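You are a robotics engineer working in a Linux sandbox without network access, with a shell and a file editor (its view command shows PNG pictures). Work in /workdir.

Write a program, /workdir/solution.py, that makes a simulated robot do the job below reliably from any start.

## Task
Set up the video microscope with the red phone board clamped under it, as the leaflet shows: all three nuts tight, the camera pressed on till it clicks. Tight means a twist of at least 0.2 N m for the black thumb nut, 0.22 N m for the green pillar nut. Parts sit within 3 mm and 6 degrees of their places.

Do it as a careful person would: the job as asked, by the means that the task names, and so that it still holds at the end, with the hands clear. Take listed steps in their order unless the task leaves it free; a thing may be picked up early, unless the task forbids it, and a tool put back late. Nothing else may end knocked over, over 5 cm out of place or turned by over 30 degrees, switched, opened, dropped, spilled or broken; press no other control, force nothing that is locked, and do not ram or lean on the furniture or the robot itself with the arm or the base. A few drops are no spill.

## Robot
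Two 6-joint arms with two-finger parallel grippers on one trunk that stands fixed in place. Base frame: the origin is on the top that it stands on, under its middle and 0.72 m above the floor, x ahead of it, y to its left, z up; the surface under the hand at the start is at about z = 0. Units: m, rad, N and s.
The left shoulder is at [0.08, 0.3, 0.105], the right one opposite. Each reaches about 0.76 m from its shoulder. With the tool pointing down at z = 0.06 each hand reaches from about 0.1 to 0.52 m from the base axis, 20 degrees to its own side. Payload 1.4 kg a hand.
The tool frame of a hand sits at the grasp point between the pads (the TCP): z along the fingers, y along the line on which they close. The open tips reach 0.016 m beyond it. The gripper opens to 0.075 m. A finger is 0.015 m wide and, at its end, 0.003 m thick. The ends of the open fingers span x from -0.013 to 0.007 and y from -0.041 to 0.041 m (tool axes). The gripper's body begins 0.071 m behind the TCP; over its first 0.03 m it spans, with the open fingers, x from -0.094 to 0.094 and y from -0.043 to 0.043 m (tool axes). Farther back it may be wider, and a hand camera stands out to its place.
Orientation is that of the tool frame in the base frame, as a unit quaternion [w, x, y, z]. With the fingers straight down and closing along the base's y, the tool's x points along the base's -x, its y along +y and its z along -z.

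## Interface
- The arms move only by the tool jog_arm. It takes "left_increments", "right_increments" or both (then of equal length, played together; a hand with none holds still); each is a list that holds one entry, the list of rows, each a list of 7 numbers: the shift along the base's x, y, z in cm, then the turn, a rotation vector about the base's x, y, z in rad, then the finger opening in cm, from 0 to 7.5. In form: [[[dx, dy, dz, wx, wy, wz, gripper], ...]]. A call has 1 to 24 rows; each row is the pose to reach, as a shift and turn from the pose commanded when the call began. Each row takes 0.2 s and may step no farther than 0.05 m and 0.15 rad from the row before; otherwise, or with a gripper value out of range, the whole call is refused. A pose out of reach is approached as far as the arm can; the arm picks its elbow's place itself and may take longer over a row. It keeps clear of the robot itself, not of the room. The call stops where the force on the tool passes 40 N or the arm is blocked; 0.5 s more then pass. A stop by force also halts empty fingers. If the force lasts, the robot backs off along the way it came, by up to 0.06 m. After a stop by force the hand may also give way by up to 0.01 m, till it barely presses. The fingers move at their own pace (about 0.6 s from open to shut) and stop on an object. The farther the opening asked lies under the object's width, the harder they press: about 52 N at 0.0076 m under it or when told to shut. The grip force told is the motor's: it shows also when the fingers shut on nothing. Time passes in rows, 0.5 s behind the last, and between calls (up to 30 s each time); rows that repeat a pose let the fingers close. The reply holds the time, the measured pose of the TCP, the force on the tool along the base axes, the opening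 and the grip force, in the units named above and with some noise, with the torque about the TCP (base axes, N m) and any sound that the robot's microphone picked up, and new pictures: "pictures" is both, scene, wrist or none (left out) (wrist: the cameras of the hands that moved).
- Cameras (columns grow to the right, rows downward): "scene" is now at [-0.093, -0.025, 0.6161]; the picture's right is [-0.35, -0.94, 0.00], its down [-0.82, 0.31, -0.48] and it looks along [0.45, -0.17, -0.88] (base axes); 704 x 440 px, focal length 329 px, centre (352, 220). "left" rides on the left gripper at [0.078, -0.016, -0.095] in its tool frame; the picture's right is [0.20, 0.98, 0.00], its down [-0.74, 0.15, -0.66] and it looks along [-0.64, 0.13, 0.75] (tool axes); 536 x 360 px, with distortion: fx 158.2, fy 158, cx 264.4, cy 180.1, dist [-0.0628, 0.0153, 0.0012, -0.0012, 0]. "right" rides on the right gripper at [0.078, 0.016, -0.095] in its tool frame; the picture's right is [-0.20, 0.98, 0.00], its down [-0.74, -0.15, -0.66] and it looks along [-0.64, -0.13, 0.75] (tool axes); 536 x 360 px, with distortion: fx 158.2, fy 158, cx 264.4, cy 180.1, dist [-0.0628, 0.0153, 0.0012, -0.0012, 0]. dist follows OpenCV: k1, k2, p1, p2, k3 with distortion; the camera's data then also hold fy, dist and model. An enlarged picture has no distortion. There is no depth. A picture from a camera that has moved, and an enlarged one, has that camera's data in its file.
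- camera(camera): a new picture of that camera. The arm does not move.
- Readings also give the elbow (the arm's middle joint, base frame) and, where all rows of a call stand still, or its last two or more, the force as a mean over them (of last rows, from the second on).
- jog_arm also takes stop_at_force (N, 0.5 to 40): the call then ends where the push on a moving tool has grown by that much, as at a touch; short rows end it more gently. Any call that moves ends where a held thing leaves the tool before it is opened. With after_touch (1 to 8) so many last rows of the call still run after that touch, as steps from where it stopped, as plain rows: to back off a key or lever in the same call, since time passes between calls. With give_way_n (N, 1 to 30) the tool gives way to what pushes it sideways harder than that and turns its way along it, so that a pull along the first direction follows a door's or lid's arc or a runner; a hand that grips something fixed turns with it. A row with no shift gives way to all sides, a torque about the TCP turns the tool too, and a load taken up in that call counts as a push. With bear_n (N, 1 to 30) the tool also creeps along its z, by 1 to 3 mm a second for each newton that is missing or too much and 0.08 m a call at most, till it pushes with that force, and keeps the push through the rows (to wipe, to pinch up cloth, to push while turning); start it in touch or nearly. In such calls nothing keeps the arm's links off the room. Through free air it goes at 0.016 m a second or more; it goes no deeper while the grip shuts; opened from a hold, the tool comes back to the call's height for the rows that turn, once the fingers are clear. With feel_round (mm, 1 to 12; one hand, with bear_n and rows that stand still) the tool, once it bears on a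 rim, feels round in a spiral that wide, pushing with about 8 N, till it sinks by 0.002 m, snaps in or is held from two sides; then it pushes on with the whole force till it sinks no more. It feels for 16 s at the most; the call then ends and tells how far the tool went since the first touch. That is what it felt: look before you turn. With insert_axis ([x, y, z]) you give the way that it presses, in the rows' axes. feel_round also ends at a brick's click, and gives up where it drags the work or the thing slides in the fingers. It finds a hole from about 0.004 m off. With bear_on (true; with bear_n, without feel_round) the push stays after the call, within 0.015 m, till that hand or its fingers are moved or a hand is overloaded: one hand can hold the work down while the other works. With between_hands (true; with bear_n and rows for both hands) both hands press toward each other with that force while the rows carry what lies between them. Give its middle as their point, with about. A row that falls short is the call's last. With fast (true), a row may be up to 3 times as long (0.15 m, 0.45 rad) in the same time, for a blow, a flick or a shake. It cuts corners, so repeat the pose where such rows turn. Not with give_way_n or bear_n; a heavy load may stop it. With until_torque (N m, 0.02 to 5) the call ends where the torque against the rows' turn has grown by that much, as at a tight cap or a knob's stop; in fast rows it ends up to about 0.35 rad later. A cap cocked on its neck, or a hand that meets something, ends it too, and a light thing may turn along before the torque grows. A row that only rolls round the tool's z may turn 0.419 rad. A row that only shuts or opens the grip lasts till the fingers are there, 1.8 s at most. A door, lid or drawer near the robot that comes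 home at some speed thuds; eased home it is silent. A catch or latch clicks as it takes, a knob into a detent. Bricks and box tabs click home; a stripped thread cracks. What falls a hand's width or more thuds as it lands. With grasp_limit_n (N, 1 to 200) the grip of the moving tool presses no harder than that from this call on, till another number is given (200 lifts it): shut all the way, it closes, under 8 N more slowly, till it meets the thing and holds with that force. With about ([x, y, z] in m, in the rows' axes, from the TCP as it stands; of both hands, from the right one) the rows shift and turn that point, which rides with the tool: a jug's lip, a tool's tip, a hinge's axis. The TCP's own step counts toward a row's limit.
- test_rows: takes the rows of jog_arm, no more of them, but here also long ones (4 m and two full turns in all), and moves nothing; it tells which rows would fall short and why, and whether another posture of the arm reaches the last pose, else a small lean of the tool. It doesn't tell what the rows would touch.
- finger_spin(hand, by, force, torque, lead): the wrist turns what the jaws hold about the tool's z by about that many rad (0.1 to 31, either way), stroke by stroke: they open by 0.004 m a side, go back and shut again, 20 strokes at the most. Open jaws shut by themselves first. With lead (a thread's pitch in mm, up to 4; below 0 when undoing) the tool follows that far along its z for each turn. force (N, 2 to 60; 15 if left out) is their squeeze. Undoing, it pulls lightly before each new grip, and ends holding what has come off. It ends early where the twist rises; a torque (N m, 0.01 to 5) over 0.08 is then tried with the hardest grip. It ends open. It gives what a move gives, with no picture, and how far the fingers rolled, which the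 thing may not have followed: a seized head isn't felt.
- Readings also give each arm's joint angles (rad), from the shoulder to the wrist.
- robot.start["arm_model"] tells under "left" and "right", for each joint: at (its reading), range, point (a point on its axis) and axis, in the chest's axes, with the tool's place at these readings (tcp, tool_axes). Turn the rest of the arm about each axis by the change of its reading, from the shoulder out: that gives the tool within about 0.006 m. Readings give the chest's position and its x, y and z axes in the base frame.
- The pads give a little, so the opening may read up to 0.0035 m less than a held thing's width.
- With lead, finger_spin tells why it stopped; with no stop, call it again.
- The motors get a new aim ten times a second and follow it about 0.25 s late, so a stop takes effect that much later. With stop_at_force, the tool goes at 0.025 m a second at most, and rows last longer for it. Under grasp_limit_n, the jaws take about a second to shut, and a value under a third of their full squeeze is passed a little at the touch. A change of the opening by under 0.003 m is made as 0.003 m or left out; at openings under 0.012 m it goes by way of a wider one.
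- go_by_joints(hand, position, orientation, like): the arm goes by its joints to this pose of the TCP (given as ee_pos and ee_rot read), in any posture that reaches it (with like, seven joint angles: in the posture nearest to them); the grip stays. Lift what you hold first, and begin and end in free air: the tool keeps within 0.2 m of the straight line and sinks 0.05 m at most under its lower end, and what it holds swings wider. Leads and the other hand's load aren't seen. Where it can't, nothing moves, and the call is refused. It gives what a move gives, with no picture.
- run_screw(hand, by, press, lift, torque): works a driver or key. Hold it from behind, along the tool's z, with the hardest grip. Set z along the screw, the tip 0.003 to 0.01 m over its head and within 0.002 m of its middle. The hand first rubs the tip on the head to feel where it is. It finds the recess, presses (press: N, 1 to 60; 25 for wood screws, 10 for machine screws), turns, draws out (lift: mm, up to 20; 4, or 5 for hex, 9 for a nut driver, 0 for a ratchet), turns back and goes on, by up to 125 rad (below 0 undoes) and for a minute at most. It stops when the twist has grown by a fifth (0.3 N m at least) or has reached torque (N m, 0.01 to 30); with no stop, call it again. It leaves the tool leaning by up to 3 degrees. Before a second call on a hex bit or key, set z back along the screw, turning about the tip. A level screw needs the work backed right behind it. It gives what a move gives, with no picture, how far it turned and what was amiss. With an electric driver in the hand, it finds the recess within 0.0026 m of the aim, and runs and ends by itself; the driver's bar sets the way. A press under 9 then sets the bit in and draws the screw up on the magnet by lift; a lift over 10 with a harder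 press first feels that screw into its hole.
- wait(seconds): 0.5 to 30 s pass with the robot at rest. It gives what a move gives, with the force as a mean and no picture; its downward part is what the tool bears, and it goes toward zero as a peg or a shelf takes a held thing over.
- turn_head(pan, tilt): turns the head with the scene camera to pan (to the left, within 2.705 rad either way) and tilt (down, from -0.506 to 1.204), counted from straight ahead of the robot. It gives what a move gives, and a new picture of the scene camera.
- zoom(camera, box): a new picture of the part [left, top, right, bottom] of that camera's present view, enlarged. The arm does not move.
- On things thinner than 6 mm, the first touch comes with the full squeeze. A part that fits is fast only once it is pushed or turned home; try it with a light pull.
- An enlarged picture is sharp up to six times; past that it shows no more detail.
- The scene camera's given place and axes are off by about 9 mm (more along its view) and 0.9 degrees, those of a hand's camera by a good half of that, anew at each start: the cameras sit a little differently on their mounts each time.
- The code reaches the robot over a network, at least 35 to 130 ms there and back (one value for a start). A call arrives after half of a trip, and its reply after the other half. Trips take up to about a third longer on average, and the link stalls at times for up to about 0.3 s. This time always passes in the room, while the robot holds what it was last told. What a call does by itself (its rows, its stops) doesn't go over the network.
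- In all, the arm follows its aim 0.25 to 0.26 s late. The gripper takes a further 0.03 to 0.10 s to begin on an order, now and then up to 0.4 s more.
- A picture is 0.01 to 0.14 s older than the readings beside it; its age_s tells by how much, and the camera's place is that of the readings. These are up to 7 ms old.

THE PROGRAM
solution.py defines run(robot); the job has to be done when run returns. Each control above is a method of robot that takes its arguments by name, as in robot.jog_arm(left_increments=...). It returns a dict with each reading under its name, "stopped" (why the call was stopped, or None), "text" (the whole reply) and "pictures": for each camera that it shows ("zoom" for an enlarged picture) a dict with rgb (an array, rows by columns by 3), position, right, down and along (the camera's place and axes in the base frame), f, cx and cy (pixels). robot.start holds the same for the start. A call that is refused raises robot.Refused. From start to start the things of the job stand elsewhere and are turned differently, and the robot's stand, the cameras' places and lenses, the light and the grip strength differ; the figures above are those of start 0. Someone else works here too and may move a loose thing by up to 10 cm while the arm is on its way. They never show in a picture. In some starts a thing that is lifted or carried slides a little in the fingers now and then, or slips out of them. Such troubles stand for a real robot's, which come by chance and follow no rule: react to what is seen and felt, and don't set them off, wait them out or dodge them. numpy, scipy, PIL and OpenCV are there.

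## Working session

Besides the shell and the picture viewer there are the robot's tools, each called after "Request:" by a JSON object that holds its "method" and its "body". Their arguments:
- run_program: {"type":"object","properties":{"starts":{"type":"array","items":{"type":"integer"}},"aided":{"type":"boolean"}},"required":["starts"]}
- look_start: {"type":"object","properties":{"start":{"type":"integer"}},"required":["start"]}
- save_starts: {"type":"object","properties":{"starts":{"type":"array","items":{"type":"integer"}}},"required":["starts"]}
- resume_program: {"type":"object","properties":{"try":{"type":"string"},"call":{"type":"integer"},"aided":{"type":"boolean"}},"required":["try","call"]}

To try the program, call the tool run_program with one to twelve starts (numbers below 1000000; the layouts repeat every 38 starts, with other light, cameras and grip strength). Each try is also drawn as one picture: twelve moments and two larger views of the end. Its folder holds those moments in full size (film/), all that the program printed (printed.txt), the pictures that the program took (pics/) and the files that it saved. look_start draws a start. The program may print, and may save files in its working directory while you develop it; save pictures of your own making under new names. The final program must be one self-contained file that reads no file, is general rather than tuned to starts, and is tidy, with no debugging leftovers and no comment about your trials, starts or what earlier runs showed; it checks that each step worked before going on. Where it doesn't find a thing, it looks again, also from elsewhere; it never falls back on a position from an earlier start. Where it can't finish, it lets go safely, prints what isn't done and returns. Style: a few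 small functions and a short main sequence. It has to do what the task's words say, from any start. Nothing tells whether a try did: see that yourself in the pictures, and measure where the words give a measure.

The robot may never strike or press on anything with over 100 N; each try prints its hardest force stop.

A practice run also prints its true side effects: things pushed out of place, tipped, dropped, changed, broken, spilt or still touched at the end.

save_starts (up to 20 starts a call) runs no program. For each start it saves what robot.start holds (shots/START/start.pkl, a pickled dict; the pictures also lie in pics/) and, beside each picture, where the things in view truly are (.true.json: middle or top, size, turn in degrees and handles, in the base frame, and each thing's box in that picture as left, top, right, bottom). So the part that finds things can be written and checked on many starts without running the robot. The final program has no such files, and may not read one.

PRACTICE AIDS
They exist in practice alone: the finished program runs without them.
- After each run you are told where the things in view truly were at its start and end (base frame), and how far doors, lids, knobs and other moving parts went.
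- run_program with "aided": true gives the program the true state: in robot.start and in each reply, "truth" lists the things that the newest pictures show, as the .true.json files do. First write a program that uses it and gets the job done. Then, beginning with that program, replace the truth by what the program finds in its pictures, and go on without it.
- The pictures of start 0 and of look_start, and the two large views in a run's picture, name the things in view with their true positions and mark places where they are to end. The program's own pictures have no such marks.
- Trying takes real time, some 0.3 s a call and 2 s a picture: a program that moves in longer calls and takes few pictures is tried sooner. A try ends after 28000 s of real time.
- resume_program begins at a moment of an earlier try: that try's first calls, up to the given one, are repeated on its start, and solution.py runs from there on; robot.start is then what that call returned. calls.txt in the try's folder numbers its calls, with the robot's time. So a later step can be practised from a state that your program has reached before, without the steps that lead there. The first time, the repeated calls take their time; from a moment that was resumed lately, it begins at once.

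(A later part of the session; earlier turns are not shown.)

```bash
cd /workdir; cat dev/src/70_plan.py
```

```text
# ---------------------------------------------------------------- choosing a hand and a grasp

TILTS = np.radians([-60, -50, -40, -30, -20, -10, 0, 10, 20, 30, 40, 45, 50, 55, 60, 70])
SIDE_TILTS = np.radians([40, 45, 50, 55, 60, 70, 80, 90, 100, 115, 130, 140])          # for a part that lies on its side
PAD = np.array([(x, 0, z) for x in np.linspace(-7, 7, 8) for z in np.linspace(-8, TIP, 17)])
STANDOFF = 32.0                                   # how far the hand stays back before and after a grasp


@dataclass(frozen=True)
class Pinch:
    """Where a part can be held: between faces that far apart across a level direction, with the tips down to low."""
    width: float
    low: float
    high: float
    across: float = 0.0
    at: tuple = (0.0, 0.0)
    cost: float = 0.0
    squeeze: float = FULL_SQUEEZE

    def tool(self, side, tilt):
        """The tool's pose in the part's frame; its fingers lean by tilt about the line on which they close."""
        R = rz(self.across + side * PI / 2) @ ry(PI - tilt)
        pad = PAD @ R.T
        bottom = pad[:, 2].min()
        middle = pad[pad[:, 2] - bottom < self.high - self.low].mean(0)
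        return pose((self.at[0] - middle[0], self.at[1] - middle[1], self.low - bottom), R)


@dataclass
class Seat:
    """Where a part belongs on a host.

    The part meets its guide entry mm higher, fits it closely from snug mm and may be let go below let_go mm.
    A nut meets its thread at thread mm and needs that twist in N m.
    """
    host: Thing
    local: np.ndarray
    entry: float
    snug: float
    let_go: float = 0.0
    thread: float = 0.0
    twist: float = 0.0
    click: bool = False

    @property
    def T(self):
        return self.host.T @ self.local

    def allow_for_play(self):
        """A host that sits on a long guide itself may have rocked on it."""
        if self.host.shape not in (STAND, CRADLE):
            self.host.loosen(spread((0.15, 0.15, 0.5), 0.015))


class Part(Thing):
    def __init__(self, belief, name, shape, symmetry, pinches, seat, rest=0.0):
        super().__init__(belief, name, shape, symmetry, rest)
        self.pinches, self.seat, self.loose = pinches, seat, bool(seat.twist or seat.click)
        self.failed, self.origin, self.in_reach = [], None, False

    @property
    def miss(self):
        """Its offset from its seat."""
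        return self.T[:3, 3] - self.seat.T[:3, 3]

    @property
    def near_seat(self):
        return (self.seat.host.seated or self.seat.host.shape is STAND) and norm(self.miss[:2]) < 12 and self.miss[2] > -6 and self.upright

    @property
    def engaged(self):
        """Whether it is well on its guide."""
        return self.near_seat and self.miss[2] < self.seat.snug - 3.2

    @property
    def home(self):
        """Whether it is on its seat; what lies between low guides must not ride on them."""
        miss, leniency = gap(self.seat.T, self.T), 0.4 * len(self.failed)
        if self.seat.snug > 6:
            return self.found and norm(miss[:3]) < 2.5 + leniency and norm(miss[3:]) < 0.08 + leniency / 30
        rise = (self.corners - apply(self.seat.T, self.shape.corners))[:, 2].max()
        return self.found and norm(miss[:3]) < 2.5 and norm(miss[3:]) < 0.08 and rise < 1.3 + leniency


@dataclass
class Plan:
    """One move of a part, from where it lies to its seat or to a stopover."""
    part: Part
    arm: Arm
    pinch: Pinch
    grasp: np.ndarray                             # the tool's pose in the part's frame
    cost: float
    skew: float = 0.0                             # by how much the closing fingers have to turn the part
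    plumb: tuple = (0, 0, 1)                      # about this axis of its own
    pick_turn: np.ndarray = None                  # which of the part's like sides faces the hand, where it lies
    seat_turn: np.ndarray = None                  # and on its seat
    drop: float = 0.0                             # how far above the seat the hand has to let go
    sweep: float = 0.0                            # how far it can turn a nut clockwise from there
    stopover: np.ndarray = None                   # where on the table the part is to go instead

    @property
    def approach(self):
        """The tool's pose in the part's frame before the fingers close."""
        pivot = pose((*self.pinch.at, self.grasp[2, 3]))
        return pivot @ pose(R=rot(np.multiply(self.skew, self.plumb))) @ inv(pivot) @ self.grasp

    @property
    def opening(self):
        return min(self.pinch.width + 13 + 50 * abs(self.skew), WIDE_OPEN)

    @property
    def goal(self):
        return self.part.seat.T @ self.seat_turn

    def like(self, other):
        return self.arm is other.arm and self.pinch is other.pinch and norm(gap(self.grasp, other.grasp)[3:]) < 0.2


def backed(T, distance):
    return T @ pose((0, 0, -distance))


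def strain(bench, arm, poses, opening, without=()):
    """A cost for taking the tool through these poses; infinite if it can't be done."""
    path = [arm.solve(T) for T in poses]
    if any(q is None for q in path):
        return np.inf
    room = bench.clearance(arm, [arm.joints(lifted(T, 2.0)) if T[2, 3] < 60 else q for T, q in zip(poses, path)], opening, without=without).min()
    leeway, stretch = min(arm.leeway(q) for q in path), min(q[2] for q in path)
    if room < 0.5:
        return np.inf
    return max(0, 1 - room / 6) + max(0, 1 - leeway / 0.15) + max(0, 0.9 - stretch) + 0.2 * abs(path[0][4]) + 0.05 * abs(path[0][5])


def in_sight(arm, q, points, bodies):
    """Which of the points these bodies do not hide from the hand's camera at those joint angles."""
    eye = (arm.tool(q) @ arm.camera.local)[:3, 3]
    return cast(bodies, eye, unit(points - eye))[0] > np.linalg.norm(points - eye, axis=1) - 1


def hidden(bench, plan, q, T):
    """Whether other things hide most of the part, at that pose, from the hand's camera at those joint angles."""
    return in_sight(plan.arm, q, apply(T, plan.part.shape.sketch), bench.scene(plan.part)).mean() < 0.45


def pick_cost(bench, plan, T, without=()):
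    """A cost for taking the part from that pose, or for setting it down there."""
    arm, tool = plan.arm, T @ plan.approach
    cost = strain(bench, arm, [tool, backed(tool, STANDOFF / 2), backed(tool, STANDOFF), lifted(tool, STANDOFF)], plan.opening, without)
    return cost + 2.0 * (cost < np.inf and hidden(bench, plan, arm.joints(backed(tool, STANDOFF)), T))


def seat_cost(bench, plan, T):
    """A cost for setting the part down at T from above, and the height at which it has to be let go."""
    seat, tool, opening = plan.part.seat, lifted(T @ plan.grasp, max(-plan.pinch.low, 0)), plan.pinch.width + 8
    hover = [plan.arm.eased(lifted(tool, height), T[:3, 3] + UP * height) for height in (seat.entry + 6, seat.entry + 14)]
    entering = strain(bench, plan.arm, [lifted(tool, seat.snug + 4), *hover], opening, [plan.part])
    for drop in np.arange(0, seat.let_go + 0.1, 12) if entering < np.inf else ():
        low = lifted(tool, drop)
        cost = strain(bench, plan.arm, [low, backed(low, STANDOFF), lifted(tool, (drop + seat.entry) / 2)], opening, [plan.part])
        if cost < np.inf:
            return max(entering, cost) + 0.012 * drop, drop
    return np.inf, 0.0


def cheapest(plans):
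    return sorted((plan for plan in plans if plan.cost < np.inf), key=lambda plan: plan.cost)


def grasps(bench, part, tilts=TILTS):
    """Ways to hold the part; upright ones are liked better, and those that went wrong before less."""
    plans = [Plan(part, arm, pinch, pinch.tool(side, tilt), pinch.cost + (0.5 * tilt if tilt > 0 else -2 * tilt))
             for arm, pinch, side, tilt in product(bench.arms, part.pinches, (1, -1)[:1 + part.symmetry % 2], tilts)]
    return cheapest(replace(plan, cost=plan.cost + 0.6 * sum(map(plan.like, part.failed))) for plan in plans)


def seatings(bench, part):
    """All ways to hold the part that let a hand set it on its seat."""
    plans = grasps(bench, part)
    for plan in plans:
        costs, drops = np.array([seat_cost(bench, plan, part.seat.T @ turn) for turn in part.turns()]).T
        best, cost = costs.argmin(), costs.min()
        if part.seat.twist:
            cost, best, steps = min((costs[np.arange(k - n, k + 1)].mean() + 4 / n, k, n) for k in range(ROUND) for n in range(2, 9))
            plan.sweep = steps * 2 * PI / ROUND
        plan.seat_turn, plan.drop = part.turns()[best], drops[best]
        plan.cost += cost
    return cheapest(plans)


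def picks(bench, plans, count=1, without=()):
    """The best few of these plans for their part as it lies."""
    best = []
    for plan in plans:
        if len(best) == count and plan.cost > best[-1].cost:
            break
        part, ways = plan.part, []
        turns = part.turns()
        if not part.upright and part.symmetry == 4:
            turns += [pose((0, 0, part.shape.hi[2]), rx(PI)) @ turn for turn in turns]
        for skew in (0, 0.25, -0.25, 0.45, -0.45)[:1 if part.symmetry == ROUND and part.upright else 3 if part.rest else 5]:
            if not ways:
                skewed = [replace(plan, skew=skew, plumb=(part.T @ turn)[2, :3], pick_turn=turn, cost=plan.cost + 6 * abs(skew)) for turn in turns]
                ways = cheapest(replace(way, cost=way.cost + pick_cost(bench, way, part.T @ way.pick_turn, without)) for way in skewed)
        best = cheapest(best + ways[:1])[:count]
    return best


@contextmanager
def foreseen(bench, part):
    """The bench as it will be when the part's turn has come."""
    earlier = {other: (other.parent, other.local, other.found) for other in bench.parts[:bench.parts.index(part)] if not other.seated}
    for other in earlier:
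        other.parent, other.local, other.found = other.seat.host, other.seat.local, True
    yield
    for other, state in earlier.items():
        other.parent, other.local, other.found = state


def free_spots(bench, part, lie=np.eye(4)):
    """Poses for the part, lying so, on open table, the handiest first."""
    grid = np.stack(np.meshgrid(np.arange(0, 640, 10), np.arange(-600, 600, 10), 10.0, indexing='ij'), -1).reshape(-1, 3)
    fixed = bench.scene(part) + [(FOOT_ZONE, arm.foot) for arm in bench.arms] + [MAST]
    room = np.min([bench.clutter.distance(grid)] + [shape.distance(apply(inv(T), grid)) for shape, T in fixed], 0).reshape(64, 120)
    places, spots = grid[(np.abs(grid[:, 0] - 320) < 200) & (np.abs(grid[:, 1]) < 480)] * (1, 1, 0), []
    for turn in np.arange(0, 2 * PI / (part.symmetry if lie[2, 2] > 0.7 else 1) - 0.01, PI / 6):
        T = pose(R=rz(turn)) @ pose(-apply(lie, part.shape.middle) * (1, 1, 0)) @ lie
        cells = np.round((places[:, None] + apply(T, part.shape.sketch) - grid[0]) / 10).astype(int)
        least = room[cells[..., 0], cells[..., 1]].min(1)
        merit = np.where(least > 17, np.minimum(least, 50) - 0.06 * np.linalg.norm(places - (280, 0, 0), axis=1), -np.inf)
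        for _ in range(16):
            best = merit.argmax()
            spots.append((merit[best], pose(places[best]) @ T))
            merit[np.linalg.norm(places - places[best], axis=1) < 70] = -np.inf
    return [T for merit, T in sorted(spots, key=lambda spot: -spot[0]) if merit > -np.inf]


def setting_down(bench, plans, T):
    """The best of these plans for setting their part down at T."""
    part = plans[0].part
    ways = [replace(plan, skew=0, seat_turn=turn) for plan in plans for turn in part.turns()[::max(part.symmetry // 8, 1)]]
    cost, k = min((way.cost + pick_cost(bench, way, T @ way.seat_turn, [part]), k) for k, way in enumerate(ways))
    return replace(ways[k], cost=cost, skew=plans[k * len(plans) // len(ways)].skew, stopover=T)


def first_holds(bench, part):
    """Each hand's best few ways to take the part as it lies."""
    holds = grasps(bench, part, TILTS if part.upright else SIDE_TILTS)
    return cheapest(way for arm in bench.arms for way in picks(bench, [plan for plan in holds if plan.arm is arm], 6))


def best_stopover(bench, firsts, spots, onward, most=np.inf):
    """One of the first plans, made to end at the spot from which the onward plans cost least, and less than most."""
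    part, best = firsts[0].part, None
    with foreseen(bench, part):
        costs = [min(setting_down(bench, onward, T).cost if onward else 9, 9) + k / len(spots) / 2 for k, T in enumerate(spots)]
    for k in np.argsort(costs):
        if costs[k] < most and norm(gap(part.T, spots[k]) * (1, 1, 1, 100, 100, 100 / part.symmetry)) > 40:
            first = setting_down(bench, firsts, spots[k])
            if costs[k] + first.cost / 3 < most:
                most, best = costs[k] + first.cost / 3, first
    return best


def stopover(bench, part, most=np.inf):
    """A plan to stand the part in a place from which it can be seated for less than most, or else in any handy place.

    A part on its side that no hand can stand up is first laid down turned another way.
    """
    firsts = first_holds(bench, part)
    if not firsts:
        return None
    with foreseen(bench, part):
        plans = seatings(bench, part)
    onward = [plan for arm in bench.arms for plan in [p for p in plans if p.arm is arm][:4]]
    best = best_stopover(bench, firsts, free_spots(bench, part), onward, most)
    if best or part.upright or most < np.inf:
        return best
    return best_stopover(bench, firsts, free_spots(bench, part, part.lies()[-1]), grasps(bench, part, SIDE_TILTS[1:4:2]), 9)


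def hindrances(bench, part):
    """The fewest loose parts that have to go before a hand can get at this one."""
    others = [other for other in bench.parts if other.found and not other.seated and other is not part and other.shape is not BOARD]
    others = sorted((other for other in others if norm(other.middle - part.middle) < 300), key=lambda other: -other.shape.radius)
    for other in list(others):
        if picks(bench, grasps(bench, part), without=[o for o in others if o is not other]):
            others.remove(other)
    return others if picks(bench, grasps(bench, part), without=others) else []


def way_out(bench, part, depth=2):
    """A plan to move the part aside or, if it is hemmed in, one that is in its way."""
    plan = None if part.shape is BOARD else stopover(bench, part)
    for other in hindrances(bench, part) if depth and not plan else ():
        plan = plan or way_out(bench, other, depth - 1)
    return plan


def shut_in(bench, part):
    """Whether the part will be much harder to get at when its turn has come than it is now."""
    now = picks(bench, grasps(bench, part))
    with foreseen(bench, part):
        then = picks(bench, grasps(bench, part))
    return bool(now) and (not then or then[0].cost > now[0].cost + 0.6)


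def choose(bench, part):
    """The next move toward getting the part onto its seat."""
    for later in bench.parts[bench.parts.index(part) + 1:] if part.shape is BRACKET else ():
        if later.found and not later.in_reach:
            later.in_reach = True
            if shut_in(bench, later) and (plan := stopover(bench, later)):
                return plan
    plans = seatings(bench, part)
    if not plans:
        raise Hopeless(f'no hand can reach the place of the {part.name}')
    if part.loose and part.engaged:
        return replace(plans[0], pick_turn=pose(R=rz(yaw_of(plans[0].goal) - yaw_of(part.T))))
    for direct in picks(bench, plans, without=[part.seat.host] * (part.shape is BOARD)):
        awkward = direct.cost > plans[0].cost + 1.6 and part.shape is not BOARD
        return awkward and stopover(bench, part, direct.cost - 1.0) or direct
    if plan := way_out(bench, part):
        return plan
    raise Hopeless(f'no hand can take the {part.name} as it lies')


def add_kit(bench):
    """Enters the parts, in the order of the leaflet."""
    def part(name, shape, symmetry, pinches, host, place, entry, snug=None, turn=0.0, rest=0.0, **fastening):
        seat = Seat(host, pose(place, rz(turn)), entry, snug or entry, **fastening)
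        return bench.add(Part(bench.belief, name, shape, symmetry, pinches, seat, rest))

    def on_pillar(name, shape, symmetry, pinches, z):
        return part(name, shape, symmetry, pinches, stand, (PILLAR_X, 0, z), PILLAR_TOP - z, 173 - z, let_go=max(155 - z, 0))

    def by_ring(width, high):
        return [Pinch(width, 2, high, across, (-PILLAR_X, 0), 1.2) for across in np.radians([45, 67, 90, 113, 135])]

    stand = bench.stand
    cradle = part('teal cradle', CRADLE, 2, [Pinch(56, 0.6, 5, squeeze=6)], stand, (0, 0, 16.5), 4.5)
    part('red phone board', BOARD, 1, [Pinch(40, -3.2, 1.7)], cradle, (0, 0, 5), 2, rest=8)
    sides = ('left', STUD_Y, 0), ('right', -STUD_Y, PI)
    for side, y, turn in sides:
        part(f'{side} gold clamp', CLAMP, 1, [Pinch(20, 1, 8), Pinch(49, 2, 8, PI / 2, (0, -0.5), 0.3)], stand, (0, y, 22.6), STUD_TOP - 22.6, turn=turn)
    for side, y, _ in sides:
        part(f'{side} thumb nut', THUMB_NUT, ROUND, [Pinch(26.2, 5, 15)], stand, (0, y, 30.4), 13.2, thread=6.5, twist=0.2)
    on_pillar('long spacer', LONG_SPACER, 4, [Pinch(30, 37, 55), Pinch(30, 10, 55)], 16)
    on_pillar('ring lamp', LAMP, 1, [Pinch(30, 4, 22, PI / 2), *by_ring(58, 16)], 71.4)
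    on_pillar('orange spacer', SHORT_SPACER, 4, [Pinch(30, 3, 20)], 93.5)
    focus = on_pillar('focus arm', FOCUS_ARM, 1, [Pinch(30, 22, 40, PI / 2, (3, 0)), *by_ring(52, 18)], 113.5)
    bracket = on_pillar('monitor bracket', BRACKET, 1, [Pinch(30, 2, 24), *[Pinch(20.8, 2, 24, 0, (0, -y), y / 120) for y in (45, 85)]], 153.8)
    part('washer', WASHER, ROUND, [Pinch(32, 0.4, 5)], stand, (PILLAR_X, 0, 177.8), PILLAR_TOP - 177.8)
    part('green nut', PILLAR_NUT, ROUND, [Pinch(34.2, 5, 15)], stand, (PILLAR_X, 0, 181), 14, thread=7.5, twist=0.22)
    lens = part('zoom lens', LENS, ROUND, [Pinch(44, 44, 66)], focus, (-PILLAR_X, 0, -17), 35)
    part('blue camera', CAMERA, ROUND, [Pinch(44, 8, 36)], lens, (0, 0, 75.5), 10.5, click=True)
    part('monitor', MONITOR, 1, [Pinch(14, low, 78, 0, (0, y), 0.004 * abs(y)) for low in (55, 24) for y in (0, 35, -35)],
         bracket, (0, -84.3, 6), 18, rest=4, let_go=8)
```

```bash
cd /workdir; cat dev/src/80_survey.py dev/src/90_main.py
```

```text
# ---------------------------------------------------------------- getting to know the bench

SURE, DOUBTFUL = 0.42, 0.2                        # merits of a sighting


def rise(arm):
    """Takes a hand from where it starts up and back over its own foot."""
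    (x, y, _), path, T = arm.T[:3, 3], [], arm.T
    for height, tilt in ((135, 0.05), (175, 0.2), (220, 0.38), (290, 0.65)):
        start, T = T, pose((x, y, height), ry(PI - tilt))
        path += arm.along(T, start=start)
    arm.send(path)
    arm.swing(PARKED)


def mark(thing, surveys):
    for survey in surveys:
        survey.camera.recall(survey.view)
        survey.explain(thing.shape, thing.T)


def sight(bench, thing, survey):
    """The best fit of the thing in a wide view, with its merit and the way it lies."""
    survey.camera.recall(survey.view)
    finds = [(*survey.find(thing, lie, bench.scene(thing) + survey.bodies), lie, survey) for lie in thing.lies()]
    return max(finds, key=lambda find: find[0])


def sunk(bench, thing, T):
    """Whether the thing, at that pose, would be well inside another."""
    shape, level = thing.shape, np.abs(T[2, :3]) < 0.7
    inner = np.concatenate([shape.middle + (shape.points - shape.middle) * np.where(level, share, 1) for share in (0.3, 0.8)])
    return any(other.distance(apply(inv(U) @ T, inner)).min() < -0.5 for other, U in bench.scene(thing))


def repose(bench, thing, T, lie, eye):
    """Where on its line of sight a thing rests that was seen at T, and the doubt about that."""
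    way = (eye - T[:3, 3]) / (eye - T[:3, 3])[2]
    level = levelled(pose(way * (lie[2, 3] - T[2, 3])) @ T, lie)
    aslant = norm(gap(level, T)[3:]) > 0.1
    if not (thing.dropped and (aslant or sunk(bench, thing, level))):
        return level, ON_TABLE
    T = pose(-way * apply(T, thing.shape.corners)[:, 2].min()) @ T if aslant else level
    while sunk(bench, thing, T):
        T = pose(way / 2) @ T
    return T, spread((25, 25, 1.5), (0.05, 0.05, 0.2))


def adopt(bench, thing, fit, lie, survey):
    """Takes the thing to be where the fit says; if it is new, it and its holder are entered in the first surveys."""
    survey.camera.recall(survey.view)
    thing.put(None, *repose(bench, thing, fit.T, lie, survey.view.T[:3, 3]))
    thing.found = bench.learn(survey.camera, thing, fit)
    if not thing.mapped:
        for other in bench.surveys:
            other.camera.recall(other.view)
            if other is not survey and survey in bench.surveys:
                bench.see(other.view, other.camera, thing, least=0.6)
        thing.mapped = True
        mark(thing, bench.surveys)
        if thing.rest:
            holder = bench.add(Thing(bench.belief, 'holder', HOLDER if thing.shape is MONITOR else BLOCK, 2))
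            holder.put(thing, lifted(thing.T, -thing.rest), spread(0.5, 0.005))
            holder.attach(None)
            holder.found = True
            mark(holder, bench.surveys)


def survey_table(bench):
    """Looks for the stand and all parts, the coloured and the large ones first, and maps what else stands about."""
    bench.surveys = [Survey(bench.head, bench.head.mosaic(pan, TABLE_GRID), bench.robot_bodies()) for pan in (0.5, -0.6)]
    for thing in sorted(bench.things, key=lambda t: (t is not bench.stand, np.ptp(t.shape.solids[0].colour) < 60, -t.shape.radius)):
        merit, *find = max((sight(bench, thing, survey) for survey in bench.surveys), key=lambda find: find[0])
        if merit > SURE:
            adopt(bench, thing, *find)
    bench.clutter = Clutter(bench.surveys)


def see_fingers(bench, arm):
    """Learns how the hand's camera sits from a picture of the fingers."""
    jaws = bench.jaws
    jaws.shape = fingers(round(arm.width, 1))
    jaws.put(arm, arm.T, spread(0.1, 0.001))
    return bench.see(arm.camera.zoom(jaws.corners[jaws.shape.corners[:, 2] > -50]), arm.camera, jaws, least=0.35, others=[])


def outlooks(bench, arm, point, cost=norm, beside=(PARKED,)):
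    """Joint angles, all in free air, at which the hand's camera has the point before it, sorted by a cost of the way from there to the camera."""
    choices = []
    for q in bench.chance.uniform((-1.7, -0.7, 0.6, -0.2, -0.9, -1.2), (1.7, 1.0, 2.2, 1.4, 0.9, 1.2), (12000, 6)):
        T = arm.tool(q)
        eye = T @ arm.camera.local
        x, y, z = apply(inv(eye), point)
        if 110 < T[2, 3] < 260 + 0.7 * point[2] and T[2, 2] < -0.4 and abs(x) < 0.7 * z and abs(y) < 0.45 * z and arm.nimble(q):
            choices.append((cost(eye[:3, 3] - point), q))
    choices = (q for _, q in sorted(choices, key=lambda choice: choice[0]) if (arm.balls(q, WIDE_OPEN) @ (0, 0, 1, -1)).min() > 92)
    return list(islice((q for q in choices if bench.clearance(arm, [q], WIDE_OPEN, beside=beside)[0] > 36), 40))


def calibrate(bench):
    """Learns where the hands and cameras truly are, from unlike views of the stand and of the fingers."""
    bench.look(bench.head, [bench.stand])
    for arm in bench.arms:
        see_fingers(bench, arm)
        choices, visited = outlooks(bench, arm, bench.stand.middle), []
        for _ in choices[:4]:
            visited.append(max(choices, key=lambda q: min((norm(q - other) for other in visited), default=0)))
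            bench.travel(arm, visited[-1])
            bench.look(arm.camera, [bench.stand])
            see_fingers(bench, arm)
    bench.clutter = Clutter(bench.surveys)


def peer(bench, interest):
    """A hand's view of the patch of table that is of most interest; what it shows is of no more interest after."""
    near = np.linalg.norm(TABLE_GRID[interest > 0, None] - TABLE_GRID[interest > 0], axis=2) < 70
    rows = np.flatnonzero(interest)[near[np.argmax(near @ interest[interest > 0])]]
    points, options = TABLE_GRID[rows] + 5 * UP, []
    for arm in bench.arms:
        for q in outlooks(bench, arm, points.mean(0)):
            shown = in_sight(arm, q, points, bench.scene() + arm.bodies(q)[:1])
            options.append((shown @ interest[rows] / (300 + norm(arm.tool(q)[:3, 3] - points.mean(0))), arm, q, shown))
    interest[rows] /= 2
    if options:
        _, arm, q, shown = max(options, key=lambda option: option[0])
        interest[rows[shown]] = 0
        bench.travel(arm, q, WIDE_OPEN)
        yield Survey(arm.camera, arm.camera.zoom(points, 50), bench.robot_bodies())


def wide_views(bench, place, interest):
    """Ever more views of the table: round that place, all over, behind the arms, and into the places that stay of interest."""
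    head, way = bench.head, place - bench.head.T[:3, 3]
    near = TABLE_GRID[np.linalg.norm((TABLE_GRID - place)[:, :2], axis=1) < 150]
    for arm in bench.arms:
        if len(near) and arm.T[2, 3] < 300:
            yield Survey(arm.camera, arm.camera.zoom(near), bench.robot_bodies())
        bench.park(arm)
    for pan, points in ((math.atan2(way[1], way[0]), near), (0.7, TABLE_GRID), (-0.8, TABLE_GRID)):
        yield Survey(head, head.mosaic(pan, points), bench.robot_bodies())
    for arm in bench.arms:
        behind = TABLE_GRID[(TABLE_GRID[:, 0] < 250) & (TABLE_GRID[:, 1] * SIDE[arm.hand] > 250)]
        for q in outlooks(bench, arm, np.array([300.0, 0, 0]))[:1]:
            bench.travel(arm, q)
            yield Survey(head, head.mosaic(1.1 * SIDE[arm.hand], behind), bench.robot_bodies())
    for _ in range(10):
        if interest.any():
            yield from peer(bench, interest)


def clues(thing, survey, merit, fit):
    """How much each point of the table is worth a closer look: where the thing may show, or something else of its size does."""
    hints = list(zip(*survey.blots(thing.shape, 5.0)))
    hints += [(apply(fit.T, thing.shape.middle), 4 * merit)] if merit > DOUBTFUL else []
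    return np.max([weight * (np.linalg.norm((TABLE_GRID - place)[:, :2], axis=1) < 30) for place, weight in hints + [(0, 0)]], 0)


def search(bench, thing):
    """Searches for a thing that was hidden, moved or dropped. What is hidden or doubtful gets a closer look."""
    place = thing.middle if thing.mapped else np.mean([other.middle for other in bench.things if other.found] or TABLE_GRID, 0)
    nearness = 1 / (1 + (np.linalg.norm((TABLE_GRID - place)[:, :2], axis=1) / (120 if thing.mapped else 400)) ** 2)
    nearness *= (bench.clutter.distance(TABLE_GRID + 100 * UP) > 15) & (TABLE_GRID[:, 0] > 0)
    vacant = np.min([shape.distance(apply(inv(T), TABLE_GRID + 3 * UP)) for shape, T in bench.scene() + bench.robot_bodies()], 0) > 8
    interest, hinted = nearness * vacant, np.zeros(len(TABLE_GRID))
    for survey in wide_views(bench, place, interest):
        for other in bench.things:
            if other.found and other is not thing:
                mark(other, [survey])
        merit, fit, lie, _ = sight(bench, thing, survey)
        if merit > SURE:
            adopt(bench, thing, fit, lie, survey)
            bench.clutter = Clutter(bench.surveys)
            return True
        if survey.camera is bench.head:
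            pixels = survey.view.project(TABLE_GRID)
            hinted = np.maximum(hinted, 8 * nearness * clues(thing, survey, merit, fit))
            interest[:] = np.maximum(interest * (~survey.view.inside(pixels) | survey.lookup(survey.covered | survey.robot, pixels)), hinted)
    return False


def find_again(bench, thing):
    """Searches twice at the most, the second time as for a thing that has fallen."""
    for _ in range(2):
        if search(bench, thing):
            return
        if thing.mapped:
            thing.lose()
    raise Hopeless(f'the {thing.name} is not to be found')


# ---------------------------------------------------------------- the job

def prepare(bench):
    """Finds the stand and the parts, and learns the errors of the arms and cameras."""
    for arm in bench.arms:
        rise(arm)
    survey_table(bench)
    if not bench.stand.found:
        find_again(bench, bench.stand)
    calibrate(bench)
    for part in bench.parts:
        if not part.found:
            search(bench, part)


def deliver(bench, plan):
    """Brings the held part to its seat, fastens it and lets go."""
    part = plan.part
    if not (part.loose and part.engaged):
        lift(bench, plan)
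        carry(bench, plan)
        if part.shape is BOARD:
            lay(bench, plan)
        else:
            enter(bench, plan)
            slide(bench, plan)
    if part.seat.twist:
        screw_down(plan)
    if part.seat.click:
        press_on(plan)
    let_go(plan, part.seat.host)
    check(bench, plan)
    if part.shape in (CRADLE, BOARD):
        nudge(bench, plan)
    if not part.seated:
        raise Trouble(f'the {part.name} does not sit right')


def advance(bench, part):
    """Takes the part to its seat or, if it lies badly for that, it or another to a handier place."""
    for thing in (bench.stand, *bench.parts):
        if not thing.found and (thing.mapped or thing in (bench.stand, part) or part.shape is BRACKET):
            find_again(bench, thing)
    bench.plan = plan = choose(bench, part)
    fetch(bench, plan)
    if plan.stopover is None:
        deliver(bench, plan)
    else:
        lift(bench, plan)
        set_down(bench, plan)


def withdraw(bench, arm):
    """Raises an empty hand over the loose things, as far as there is room."""
    path, room = [], min(bench.clearance(arm, [arm.q], arm.width)[0], 10) - 1
    for rise in np.arange(10, 125 - arm.T[2, 3], 10):
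        q = arm.solve(lifted(arm.aimed, rise))
        if q is None or bench.clearance(arm, [q], arm.width)[0] < room:
            break
        path.append(q)
    arm.send(path)


def recover(bench, plan):
    """Frees the hand after something went wrong."""
    part, arm = plan.part, plan.arm
    if arm.held and part.engaged and plan.stopover is None:
        plan.drop = max(part.miss[2], 0)
        let_go(plan, part.seat.host)
        check(bench, plan)
    elif arm.held:
        lift(bench, plan)
        spots = [part.origin] if part.shape is BOARD else free_spots(bench, part)
        set_down(bench, min((setting_down(bench, [plan], T) for T in spots), key=lambda way: way.cost))
    else:
        if arm.width < plan.pinch.width + 6:
            arm.grip(plan.opening)
        if part.near_seat and plan.stopover is None:
            check(bench, plan)
        elif not part.found:
            withdraw(bench, arm)


def install(bench, part):
    """Brings one part to its seat, beginning anew whenever something goes wrong."""
    unfinished = None
    for _ in range(14):
        try:
            if unfinished:
                recover(bench, unfinished)
            bench.plan = unfinished = None
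            if not part.seated:
                advance(bench, part)
        except Trouble as trouble:
            print(f'{trouble}; trying again')
            unfinished = bench.plan
            if unfinished:
                unfinished.part.failed.append(unfinished)
        if part.seated and not unfinished:
            return
    raise Hopeless(f'the {part.name} could not be put in its place')


def finish(bench):
    """Lays down what is still held and takes both hands clear."""
    for arm in bench.arms:
        try:
            if arm.held:
                recover(bench, bench.plan)
            bench.park(arm)
        except Trouble as trouble:
            print(f'The {arm.hand} hand is not clear: {trouble}')


def run(robot):
    bench = Bench(robot)
    add_kit(bench)
    try:
        prepare(bench)
        for part in bench.parts:
            install(bench, part)
    except (Trouble, Hopeless) as trouble:
        print(f'Stopped: {trouble}. Not in place:', ', '.join(part.name for part in bench.parts if not part.seated))
    finish(bench)
```

```bash
cd /workdir; cat dev/src/85_skills.py
```

```text
# ---------------------------------------------------------------- picking and placing

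STAND_DECK = 22.9                                 # just over the blocks of the clamps
NUDGED, FALLEN = spread((12, 12, 0.3), (0.003, 0.003, 0.2)), spread((8, 8, 4), (0.1, 0.1, 0.2))


def in_hand(part, slide, across=0.4):
    """The doubt about a held part that may have slid that far between the fingers, mostly downward."""
    carry, down = lever(part.local[:3, 3]), np.r_[part.parent.T[2, :3] * (slide, 0, slide), 0, 0, 0]
    return carry @ (spread((across * slide, 0.1, across * slide), (0.004, 0.025 * slide, 0.004)) + np.outer(down, down)) @ carry.T


def over(part, goal, height):
    """The tool's pose that holds the part that high over its goal."""
    T = lifted(goal, height)
    return part.parent.eased(T @ inv(part.local), T[:3, 3]) if height > part.seat.snug + 4 else T @ inv(part.local)


def look_at_held(bench, part):
    """Looks how the part hangs in the fingers."""
    bench.look(part.parent.camera, [part], {part: in_hand(part, 8.0, 0.6)})


def take_hold(plan):
    """Shuts the fingers on the part. That centres it between them, and squares it up unless it jams on its edges."""
    part, arm = plan.part, plan.arm
    arm.grip(0, plan.pinch.squeeze)
    excess = arm.width + 1.5 - plan.pinch.width
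    if not -3.5 < excess < 3.5 + 22 * abs(plan.skew):
        part.dropped = True
        part.loosen(NUDGED)
        raise Trouble(f'the fingers did not shut on the {part.name}')
    x, _, z, _, pitch, _ = gap(pose(), inv(part.T @ plan.approach) @ arm.T)
    part.put(arm, arm.T @ inv((plan.approach if excess > 5 else plan.grasp) @ pose((x, 0, z), ry(pitch))), spread(0, 0))
    part.loosen(in_hand(part, 0.5, 1.2 + 15 * abs(plan.skew)) + spread(0, 0.1 * abs(plan.skew)))
    arm.held, arm.held_width, arm.clicked = part, arm.width, False


def make_sure(bench, plan, margin=12):
    """Looks from the hand, or else from the head, whether the part still lies where the plan has it."""
    part, arm = plan.part, plan.arm
    part.loosen(spread((1, 1, 0), (0, 0, 0.02)))
    slack, round_it = {part: FALLEN if part.dropped else NUDGED}, np.concatenate([part.corners + margin * rz(k * PI / 2)[0] for k in range(4)])
    if hidden(bench, plan, arm.q, part.T):
        bench.look(bench.head, [part], slack, round_it)
    else:
        part.found = bool(bench.look(arm.camera, [part], {**slack, arm: SWAY}, round_it))
    if not part.found or norm(gap(part.origin @ plan.grasp, part.T @ plan.grasp)[:3]) > 12:
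        bench.plan = None if part.found else plan
        raise Trouble(f'the {part.name} is not where it was')


def fetch(bench, plan):
    """Goes to the part, makes sure of it from close by, if need be over what is in the way, and takes hold of it."""
    part, arm = plan.part, plan.arm
    part.local = part.local @ plan.pick_turn
    part.origin = part.T
    before = backed(part.T @ plan.approach, STANDOFF)
    higher = (arm.solve(lifted(before, rise)) for rise in range(20, 140, 20) if hidden(bench, plan, arm.joints(before), part.T))
    for q in islice((q for q in higher if q is not None and not hidden(bench, plan, q, part.T) and bench.clearance(arm, [q], plan.opening)[0] > 5), 1):
        bench.travel(arm, q, plan.opening)
        make_sure(bench, plan)
    bench.travel(arm, arm.joints(before), plan.opening)
    for distance in (14, 0, 0):
        make_sure(bench, plan, distance)
        miss = arm.settle(backed(part.T @ plan.approach, distance), np.array([1.5, 1.5, 0.8]) + distance)
        if miss > 5 + distance:
            arm.line(backed(arm.T, STANDOFF - distance), 8.0)
            part.found = False
            raise Trouble(f'something is in the way at the {part.name}')
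        if miss < 2.2 and not distance:
            break
    part.origin = part.T
    take_hold(plan)


def lift(bench, plan):
    """Raises the held part clear of the table, or of its guide, and looks how it hangs."""
    part, arm = plan.part, plan.arm
    rise = part.seat.entry + 14 - part.miss[2] if part.near_seat else STANDOFF + part.origin[2, 3] - part.T[2, 3]
    while rise > 0 and arm.solve(lifted(arm.aimed, rise)) is None:
        rise -= 2
    arm.line(lifted(arm.aimed, max(rise, 0)), 8.0)
    part.loosen(in_hand(part, 0.6))
    look_at_held(bench, part)
    bench.look(bench.head, [part], {arm: SWAY})


def attend(bench, plan):
    """Takes the idle hand to where its camera sees the held part and its seat from another side than the working one."""
    part, arm, idle = plan.part, plan.arm, plan.arm.other
    spot, work = part.seat.T[:3, 3] + UP * part.seat.entry, [plan.goal @ pose(R=rz(-k * plan.sweep / 3)) @ plan.grasp for k in range(4)]
    beside = [arm.q, *(arm.joints(backed(lifted(T, plan.drop), back)) for T in work[:4 if plan.sweep else 1] for back in (0, STANDOFF))]
    side = unit((arm.camera.T[:3, 3] - spot)[:2])
    points = np.r_[apply(lifted(plan.goal, part.seat.entry + 6), part.shape.sketch), apply(plan.goal, part.shape.sketch)]
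    bodies = bench.scene(part) + arm.bodies(arm.q)

    def cost(way):
        return abs(norm(way) - 240) / 200 + 2 * abs(unit(way)[2] - 0.5) + abs(unit(way[:2]) @ side) / 2

    choices = outlooks(bench, idle, spot, cost, [q for q in beside if q is not None])
    shown = [in_sight(idle, q, points, bodies + idle.bodies(q)[:1]).mean() - k / 200 for k, q in enumerate(choices)]
    try:
        if choices:
            bench.swing(idle, choices[np.argmax(shown)])
    except Trouble:
        bench.park(idle)


def see_stand(bench, arm):
    """Makes sure of the stand, which slides easily, from the idle hand and the head, or else from the working hand."""
    stand = bench.stand
    stand.loosen(spread((0.1, 0.1, 0), (0, 0, 0.001)))
    seen = bench.look(arm.other.camera, [stand], {stand: NUDGED / 4, arm.other: SWAY}) + bench.look(bench.head, [stand], {stand: NUDGED / 4})
    if not (seen or bench.look(arm.camera, [stand], {stand: NUDGED / 4})):
        find_again(bench, stand)
        raise Trouble('the stand has shifted')


def watch(bench, plan):
    """Looks at the held part and what it is to go on, from both hands and from the head."""
    part, arm, stand = plan.part, plan.arm, bench.stand
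    see_stand(bench, arm)
    spot = part.seat.T[:3, 3] + UP * part.seat.entry
    marks = [t for t in bench.things if t is stand or t.seated and t.shape.distance(apply(inv(t.T), spot[None]))[0] < 45]
    near = np.r_[part.corners, spot + np.array([(x, y, -min(spot[2] - 10, 45)) for x in (-20, 20) for y in (-20, 20)])]
    part.loosen(in_hand(part, 0.5))
    look_at_held(bench, part)
    bench.look_round(arm, [*marks, part], {arm: SWAY}, near)


def allow_for_slide(bench, plan):
    """Makes sure that the hand has room at the seat with the part as it now hangs."""
    actual = replace(plan, grasp=inv(plan.part.local))
    if norm(gap(plan.grasp, actual.grasp) * (1, 1, 1, 50, 50, 50)) > 6:
        cost, plan.drop = seat_cost(bench, actual, plan.goal)
        if cost == np.inf:
            raise Trouble(f'the {plan.part.name} has slid too far in the fingers')


def carry(bench, plan):
    """Brings the held part close over its seat."""
    part, arm, entry = plan.part, plan.arm, plan.part.seat.entry
    allow_for_slide(bench, plan)
    stops = [arm.joints(over(part, plan.goal, entry + rise)) for rise in (26, 20, 14, 8)]
    stops = [q for q in stops if q is not None and arm.nimble(q)]
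    if not stops:
        raise Trouble(f'the {part.name} cannot be held over its place')
    bench.travel(arm, stops[0])
    part.seat.allow_for_play()
    attend(bench, plan)
    watch(bench, plan)
    allow_for_slide(bench, plan)
    arm.settle(over(part, plan.goal, entry + 6), 1.5)
    watch(bench, plan)


def wiggle(bench, plan, T, size, depth, hopping=False):
    """Rubs the held part round about the tool pose T, pressing lightly so that it drops into its guide, and lets it sink."""
    arm, axis, path = plan.arm, pose(apply(T, plan.part.local[:3, 3])), []
    way, twist = bench.chance.uniform(0, 2 * PI), (0.015 if size > 2 else 0.04) * (plan.part.symmetry < ROUND)
    for k in range(18):
        reach = size * math.sin(1.26 * k) * (not hopping)
        shift = pose(reach * rz(way + 0.29 * k)[:, 0] - 1.5 * UP, rz(twist * math.sin(0.9 * k)))
        hop = hopping * size / 400 * bench.chance.choice((-1, 1), 6) * bench.chance.uniform(0.6, 1.3, 6)
        path.append(arm.pushing(axis @ shift @ inv(axis) @ T, axis[:3, 3], 0.7) + hop)
    arm.send(arm.along(T, 2.5) + path + arm.along(lifted(T, -depth), 1.6, start=lifted(T, -3)))


def resting_height(plan):
    """How high over its seat the part is when the hand can take it no lower."""
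    part, seat = plan.part, plan.part.seat
    tips = apply(inv(part.local), fingers(round(plan.arm.width)).corners)[:, 2].min()
    return seat.thread or (3.0 if seat.click else max(plan.drop, -tips))


def beside_stud(plan, attempt):
    """Feels whether a nut that has gone down hangs free instead of resting on its thread."""
    part, arm = plan.part, plan.arm
    arm.line(lifted(arm.T, -part.miss[2] - 2.5), 2.0)
    free = part.miss[2] < 2.3 - attempt / 3
    arm.relax()
    if free:
        arm.loosen(SWAY)
    return free


def enter(bench, plan):
    """Gets the part into its guide. Where it catches, it is raised and tried again close by."""
    part, arm, level = plan.part, plan.arm, plan.part.seat.snug
    for attempt in range(20):
        goal = pose(0.6 * math.sqrt(attempt) * rz(2.4 * attempt)[:, 0]) @ plan.goal
        arm.glide(over(part, goal, level + 4))
        end = min(resting_height(plan), level)
        wiggle(bench, plan, over(part, goal, level), 4.0, min(7, level - end + 4), (attempt + (part.symmetry == ROUND)) % 2)
        down = part.miss[2] < max(level - 3.2, end + 1.5 + attempt / 20)
        if down and not (part.seat.twist and beside_stud(plan, attempt)):
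            return
        arm.line(lifted(arm.T, level + 6 - part.miss[2]), 4.0)
        if part.seat.twist and part.miss[2] < level - 1.5:
            return arm.relax()
        if down or attempt % 3 == 1:
            watch(bench, plan)
    raise Trouble(f'the {part.name} does not go onto its guide')


def lay(bench, plan):
    """Holds a part that is too thin to feel its pocket just over it, and shifts it till it is seen to be in line."""
    part, arm = plan.part, plan.arm
    for attempt in range(5):
        arm.settle(over(part, plan.goal, max(resting_height(plan), 1.5) + 1.0), np.array([0.4, 0.4, 0.9]))
        watch(bench, plan)
        if np.abs(part.corners - apply(plan.goal, part.shape.corners))[:, :2].max() < 0.55 + attempt / 10:
            return


def slide(bench, plan):
    """Follows the guide down. Where the part sticks, it is rocked and held more loosely."""
    part, arm, stuck = plan.part, plan.arm, 0
    while (way := part.miss[2] - resting_height(plan)) > 1.8 and stuck < 4:
        before = part.miss[2]
        arm.line(lifted(arm.T, -min(way + 3, 10)), 2.0)
        if before - part.miss[2] < min(way - 1.8, 4):
            stuck += 1
            if part.seat.let_go and part.symmetry > 1:
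                arm.grip(0, 4)
            wiggle(bench, plan, arm.T, 1.0, 4)
    if way > max(part.seat.let_go - plan.drop, 4) or norm(part.miss[:2]) > 6:
        raise Trouble(f'the {part.name} does not go down')
    plan.drop = max(part.miss[2], 0) * bool(part.seat.let_go)


def screw_down(plan):
    """Turns a nut clockwise, stroke by stroke, till three strokes running have ended against its twist."""
    part, arm, goal, tight = plan.part, plan.arm, plan.goal, 0
    shares = np.linspace(0, 1, int(plan.sweep / 0.13) + 2)
    arc = [arm.joints(lifted(goal, 0.5 - 2 * share) @ pose(R=rz(-plan.sweep * share)) @ plan.grasp) for share in shares]
    for _ in range(int(2.5 * part.seat.thread * 2 * PI / plan.sweep)):
        arm.opening = plan.pinch.width + 9
        reached = np.argmin([norm(q - arm.q) for q in arc])
        arm.send([arm.target, *joint_steps(arm.q, arc[reached], 10.0, 0.1)[1:-1], *arc[reached::-1]])
        arm.opening = 0
        try:
            arm.send([arm.target, *arc[1:]], until_torque=part.seat.twist + 0.1)
            tight = 0
        except Stopped as stop:
            tight = tight + 1 if 'torque' in str(stop) else 0
        part.put(arm, lifted(goal, part.seat.thread / 2), spread(1.0, 0.01))
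        if tight == 3:
            part.loose = False
            return
    raise Trouble(f'the {part.name} does not come tight')


def press_on(plan):
    """Pushes the part straight down, harder and harder, till it clicks."""
    part, arm = plan.part, plan.arm
    for force in range(4, 39, 2):
        T = over(part, plan.goal, part.miss[2])
        arm.send(joint_steps(arm.target, arm.pushing(T, part.middle, force), 8.0, 0.05)[1:])
        if arm.clicked:
            return
    raise Trouble(f'the {part.name} does not click')


def let_go(plan, host):
    """Opens the fingers and draws them back."""
    part, arm = plan.part, plan.arm
    arm.relax()
    arm.held = None
    part.attach(host)
    part.loose &= not (part.seat.click and arm.clicked)
    arm.grip(plan.pinch.width + 8)
    arm.line(backed(arm.aimed, STANDOFF), 8.0)


def touchdown(bench, plan):
    """The tool's pose at which the part as it now hangs meets the table at its stopover, level if that can be done."""
    part, goal = plan.part, plan.stopover @ plan.seat_turn
    level = pick_cost(bench, replace(plan, grasp=inv(part.local), skew=0), goal, [part]) < np.inf
    tool = goal @ (inv(part.local) if level else plan.grasp)
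    return lifted(tool, apply(goal, part.shape.corners)[:, 2].min() - apply(tool @ part.local, part.shape.corners)[:, 2].min())


def set_down(bench, plan):
    """Carries the held part to its stopover and leaves it there."""
    part, arm = plan.part, plan.arm
    bench.travel(arm, arm.joints(lifted(touchdown(bench, plan), STANDOFF)))
    look_at_held(bench, part)
    tool = touchdown(bench, plan)
    arm.settle(lifted(tool, 6), 2.5)
    arm.line(lifted(tool, -4), 2.0)
    let_go(plan, None)
    part.put(None, levelled(part.T, plan.stopover @ plan.seat_turn), spread((2, 2, 0.1), (0.001, 0.001, 0.04)))
    part.rest = part.T[2, 3] * part.upright


def vantages(bench, arm, point):
    """Leaves the hand where it is, then takes it out of the way, then to other places from which it sees the point."""
    yield
    bench.park(arm)
    yield
    for q in outlooks(bench, arm, point)[:9:4]:
        bench.travel(arm, q)
        yield


def check(bench, plan):
    """Looks whether the part sits on its seat, from elsewhere too if it does not show at once or seems to be off."""
    part, seat, arm, doubts = plan.part, plan.part.seat, plan.arm, 0
    astray = spread((2, 2, 1 + max(plan.drop / 2, min(seat.entry, 25) / 3)), 0.05)
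    seat.allow_for_play()
    for _ in vantages(bench, arm, apply(seat.T, part.shape.middle)):
        see_stand(bench, arm)
        part.put(seat.host, seat.T, spread((0.7, 0.7, 1.2), 0.02))
        part.found = part in bench.look_round(arm, [seat.host, part], {part: astray})
        doubts += part.found and not part.home
        if part.home or doubts == 2:
            break
    if not part.found:
        part.lose()
    part.loose |= bool(seat.twist) and not part.home
    part.seated = part.home and not part.loose


def pushers(bench, part, point, way):
    """Ways for fingertips to stand against that point of a seated flat part's edge, just over the blocks of the clamps.

    One finger of the open hand takes a long side; the nearly shut hand takes an end, astride the stud.
    """
    low, opening = STAND_DECK - part.seat.T[2, 3], 13 if way[1] else part.pinches[0].width + 9
    for arm, side, tilt in product(bench.arms, (1, -1), TILTS[4:]):
        pinch = Pinch(opening, low, low + 2.5)
        tool = pinch.tool(side, tilt)
        pad = apply(tool, PAD)
        reach = (pad[pad[:, 2] < pinch.high] @ way).max() if way[1] else -opening / 2
        yield Plan(part, arm, pinch, pose(point - reach * way) @ tool, abs(tilt))


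def push_edge(bench, part, point, way, distance):
    """Pushes a flat part that way, from that distance till that point of its edge is in its place."""
    def costed(plan):
        end = part.seat.T @ plan.grasp
        start = pose(-(distance + 4) * ahead) @ end
        return replace(plan, cost=plan.cost + strain(bench, plan.arm, [end, start, backed(start, STANDOFF)], plan.pinch.width, [part]))

    ahead = part.seat.T[:3, :3] @ way
    for plan in cheapest(map(costed, pushers(bench, part, point, way)))[:1]:
        arm, start = plan.arm, pose(-(distance + 4) * way) @ plan.grasp
        bench.travel(arm, arm.joints(backed(part.seat.T @ start, STANDOFF)), plan.pinch.width)
        for height in (8, 0):
            bench.look(arm.camera, [bench.stand], {arm: SWAY})
            if arm.settle(lifted(part.seat.T @ start, height), np.array([1.5, 1.5, 0.7]) + height) > 5 + height:
                arm.line(backed(arm.T, STANDOFF), 8.0)
                return arm
        for beyond in (2, 3.5, 5, 6.5):
            arm.line(part.seat.T @ pose(beyond * way) @ plan.grasp, 0.8)
            if gap(part.seat.T @ plan.grasp, arm.T)[:3] @ ahead > 0.8:
                break
        arm.line(lifted(part.seat.T @ start, 2), 3.0)
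        arm.line(backed(arm.aimed, STANDOFF), 8.0)
        return arm


def nudge(bench, plan):
    """Pushes a flat part that rides on its guides in between them, each time where its edge stands out most."""
    part, (x, y, _) = plan.part, plan.part.shape.hi
    points = np.array([(0, y, 0), (0, -y, 0), *((side * x, along, 0) for side in (1, -1) for along in (0, 22, -22))])
    ways = -np.sign(points) * np.where(points[:, :1], (1, 0, 0), (0, 1, 0))
    for _ in range(6):
        out = dots(points - apply(inv(part.seat.T) @ part.T, points), ways) - np.abs(points[:, 1] * ways[:, 0]) / 100
        if part.seated or not part.found or out.max() > 9:
            return
        k = np.argmax(out + bench.chance.normal(0, 0.25, len(out)))
        check(bench, replace(plan, arm=push_edge(bench, part, points[k], ways[k], max(out[k], 0)) or plan.arm))
```

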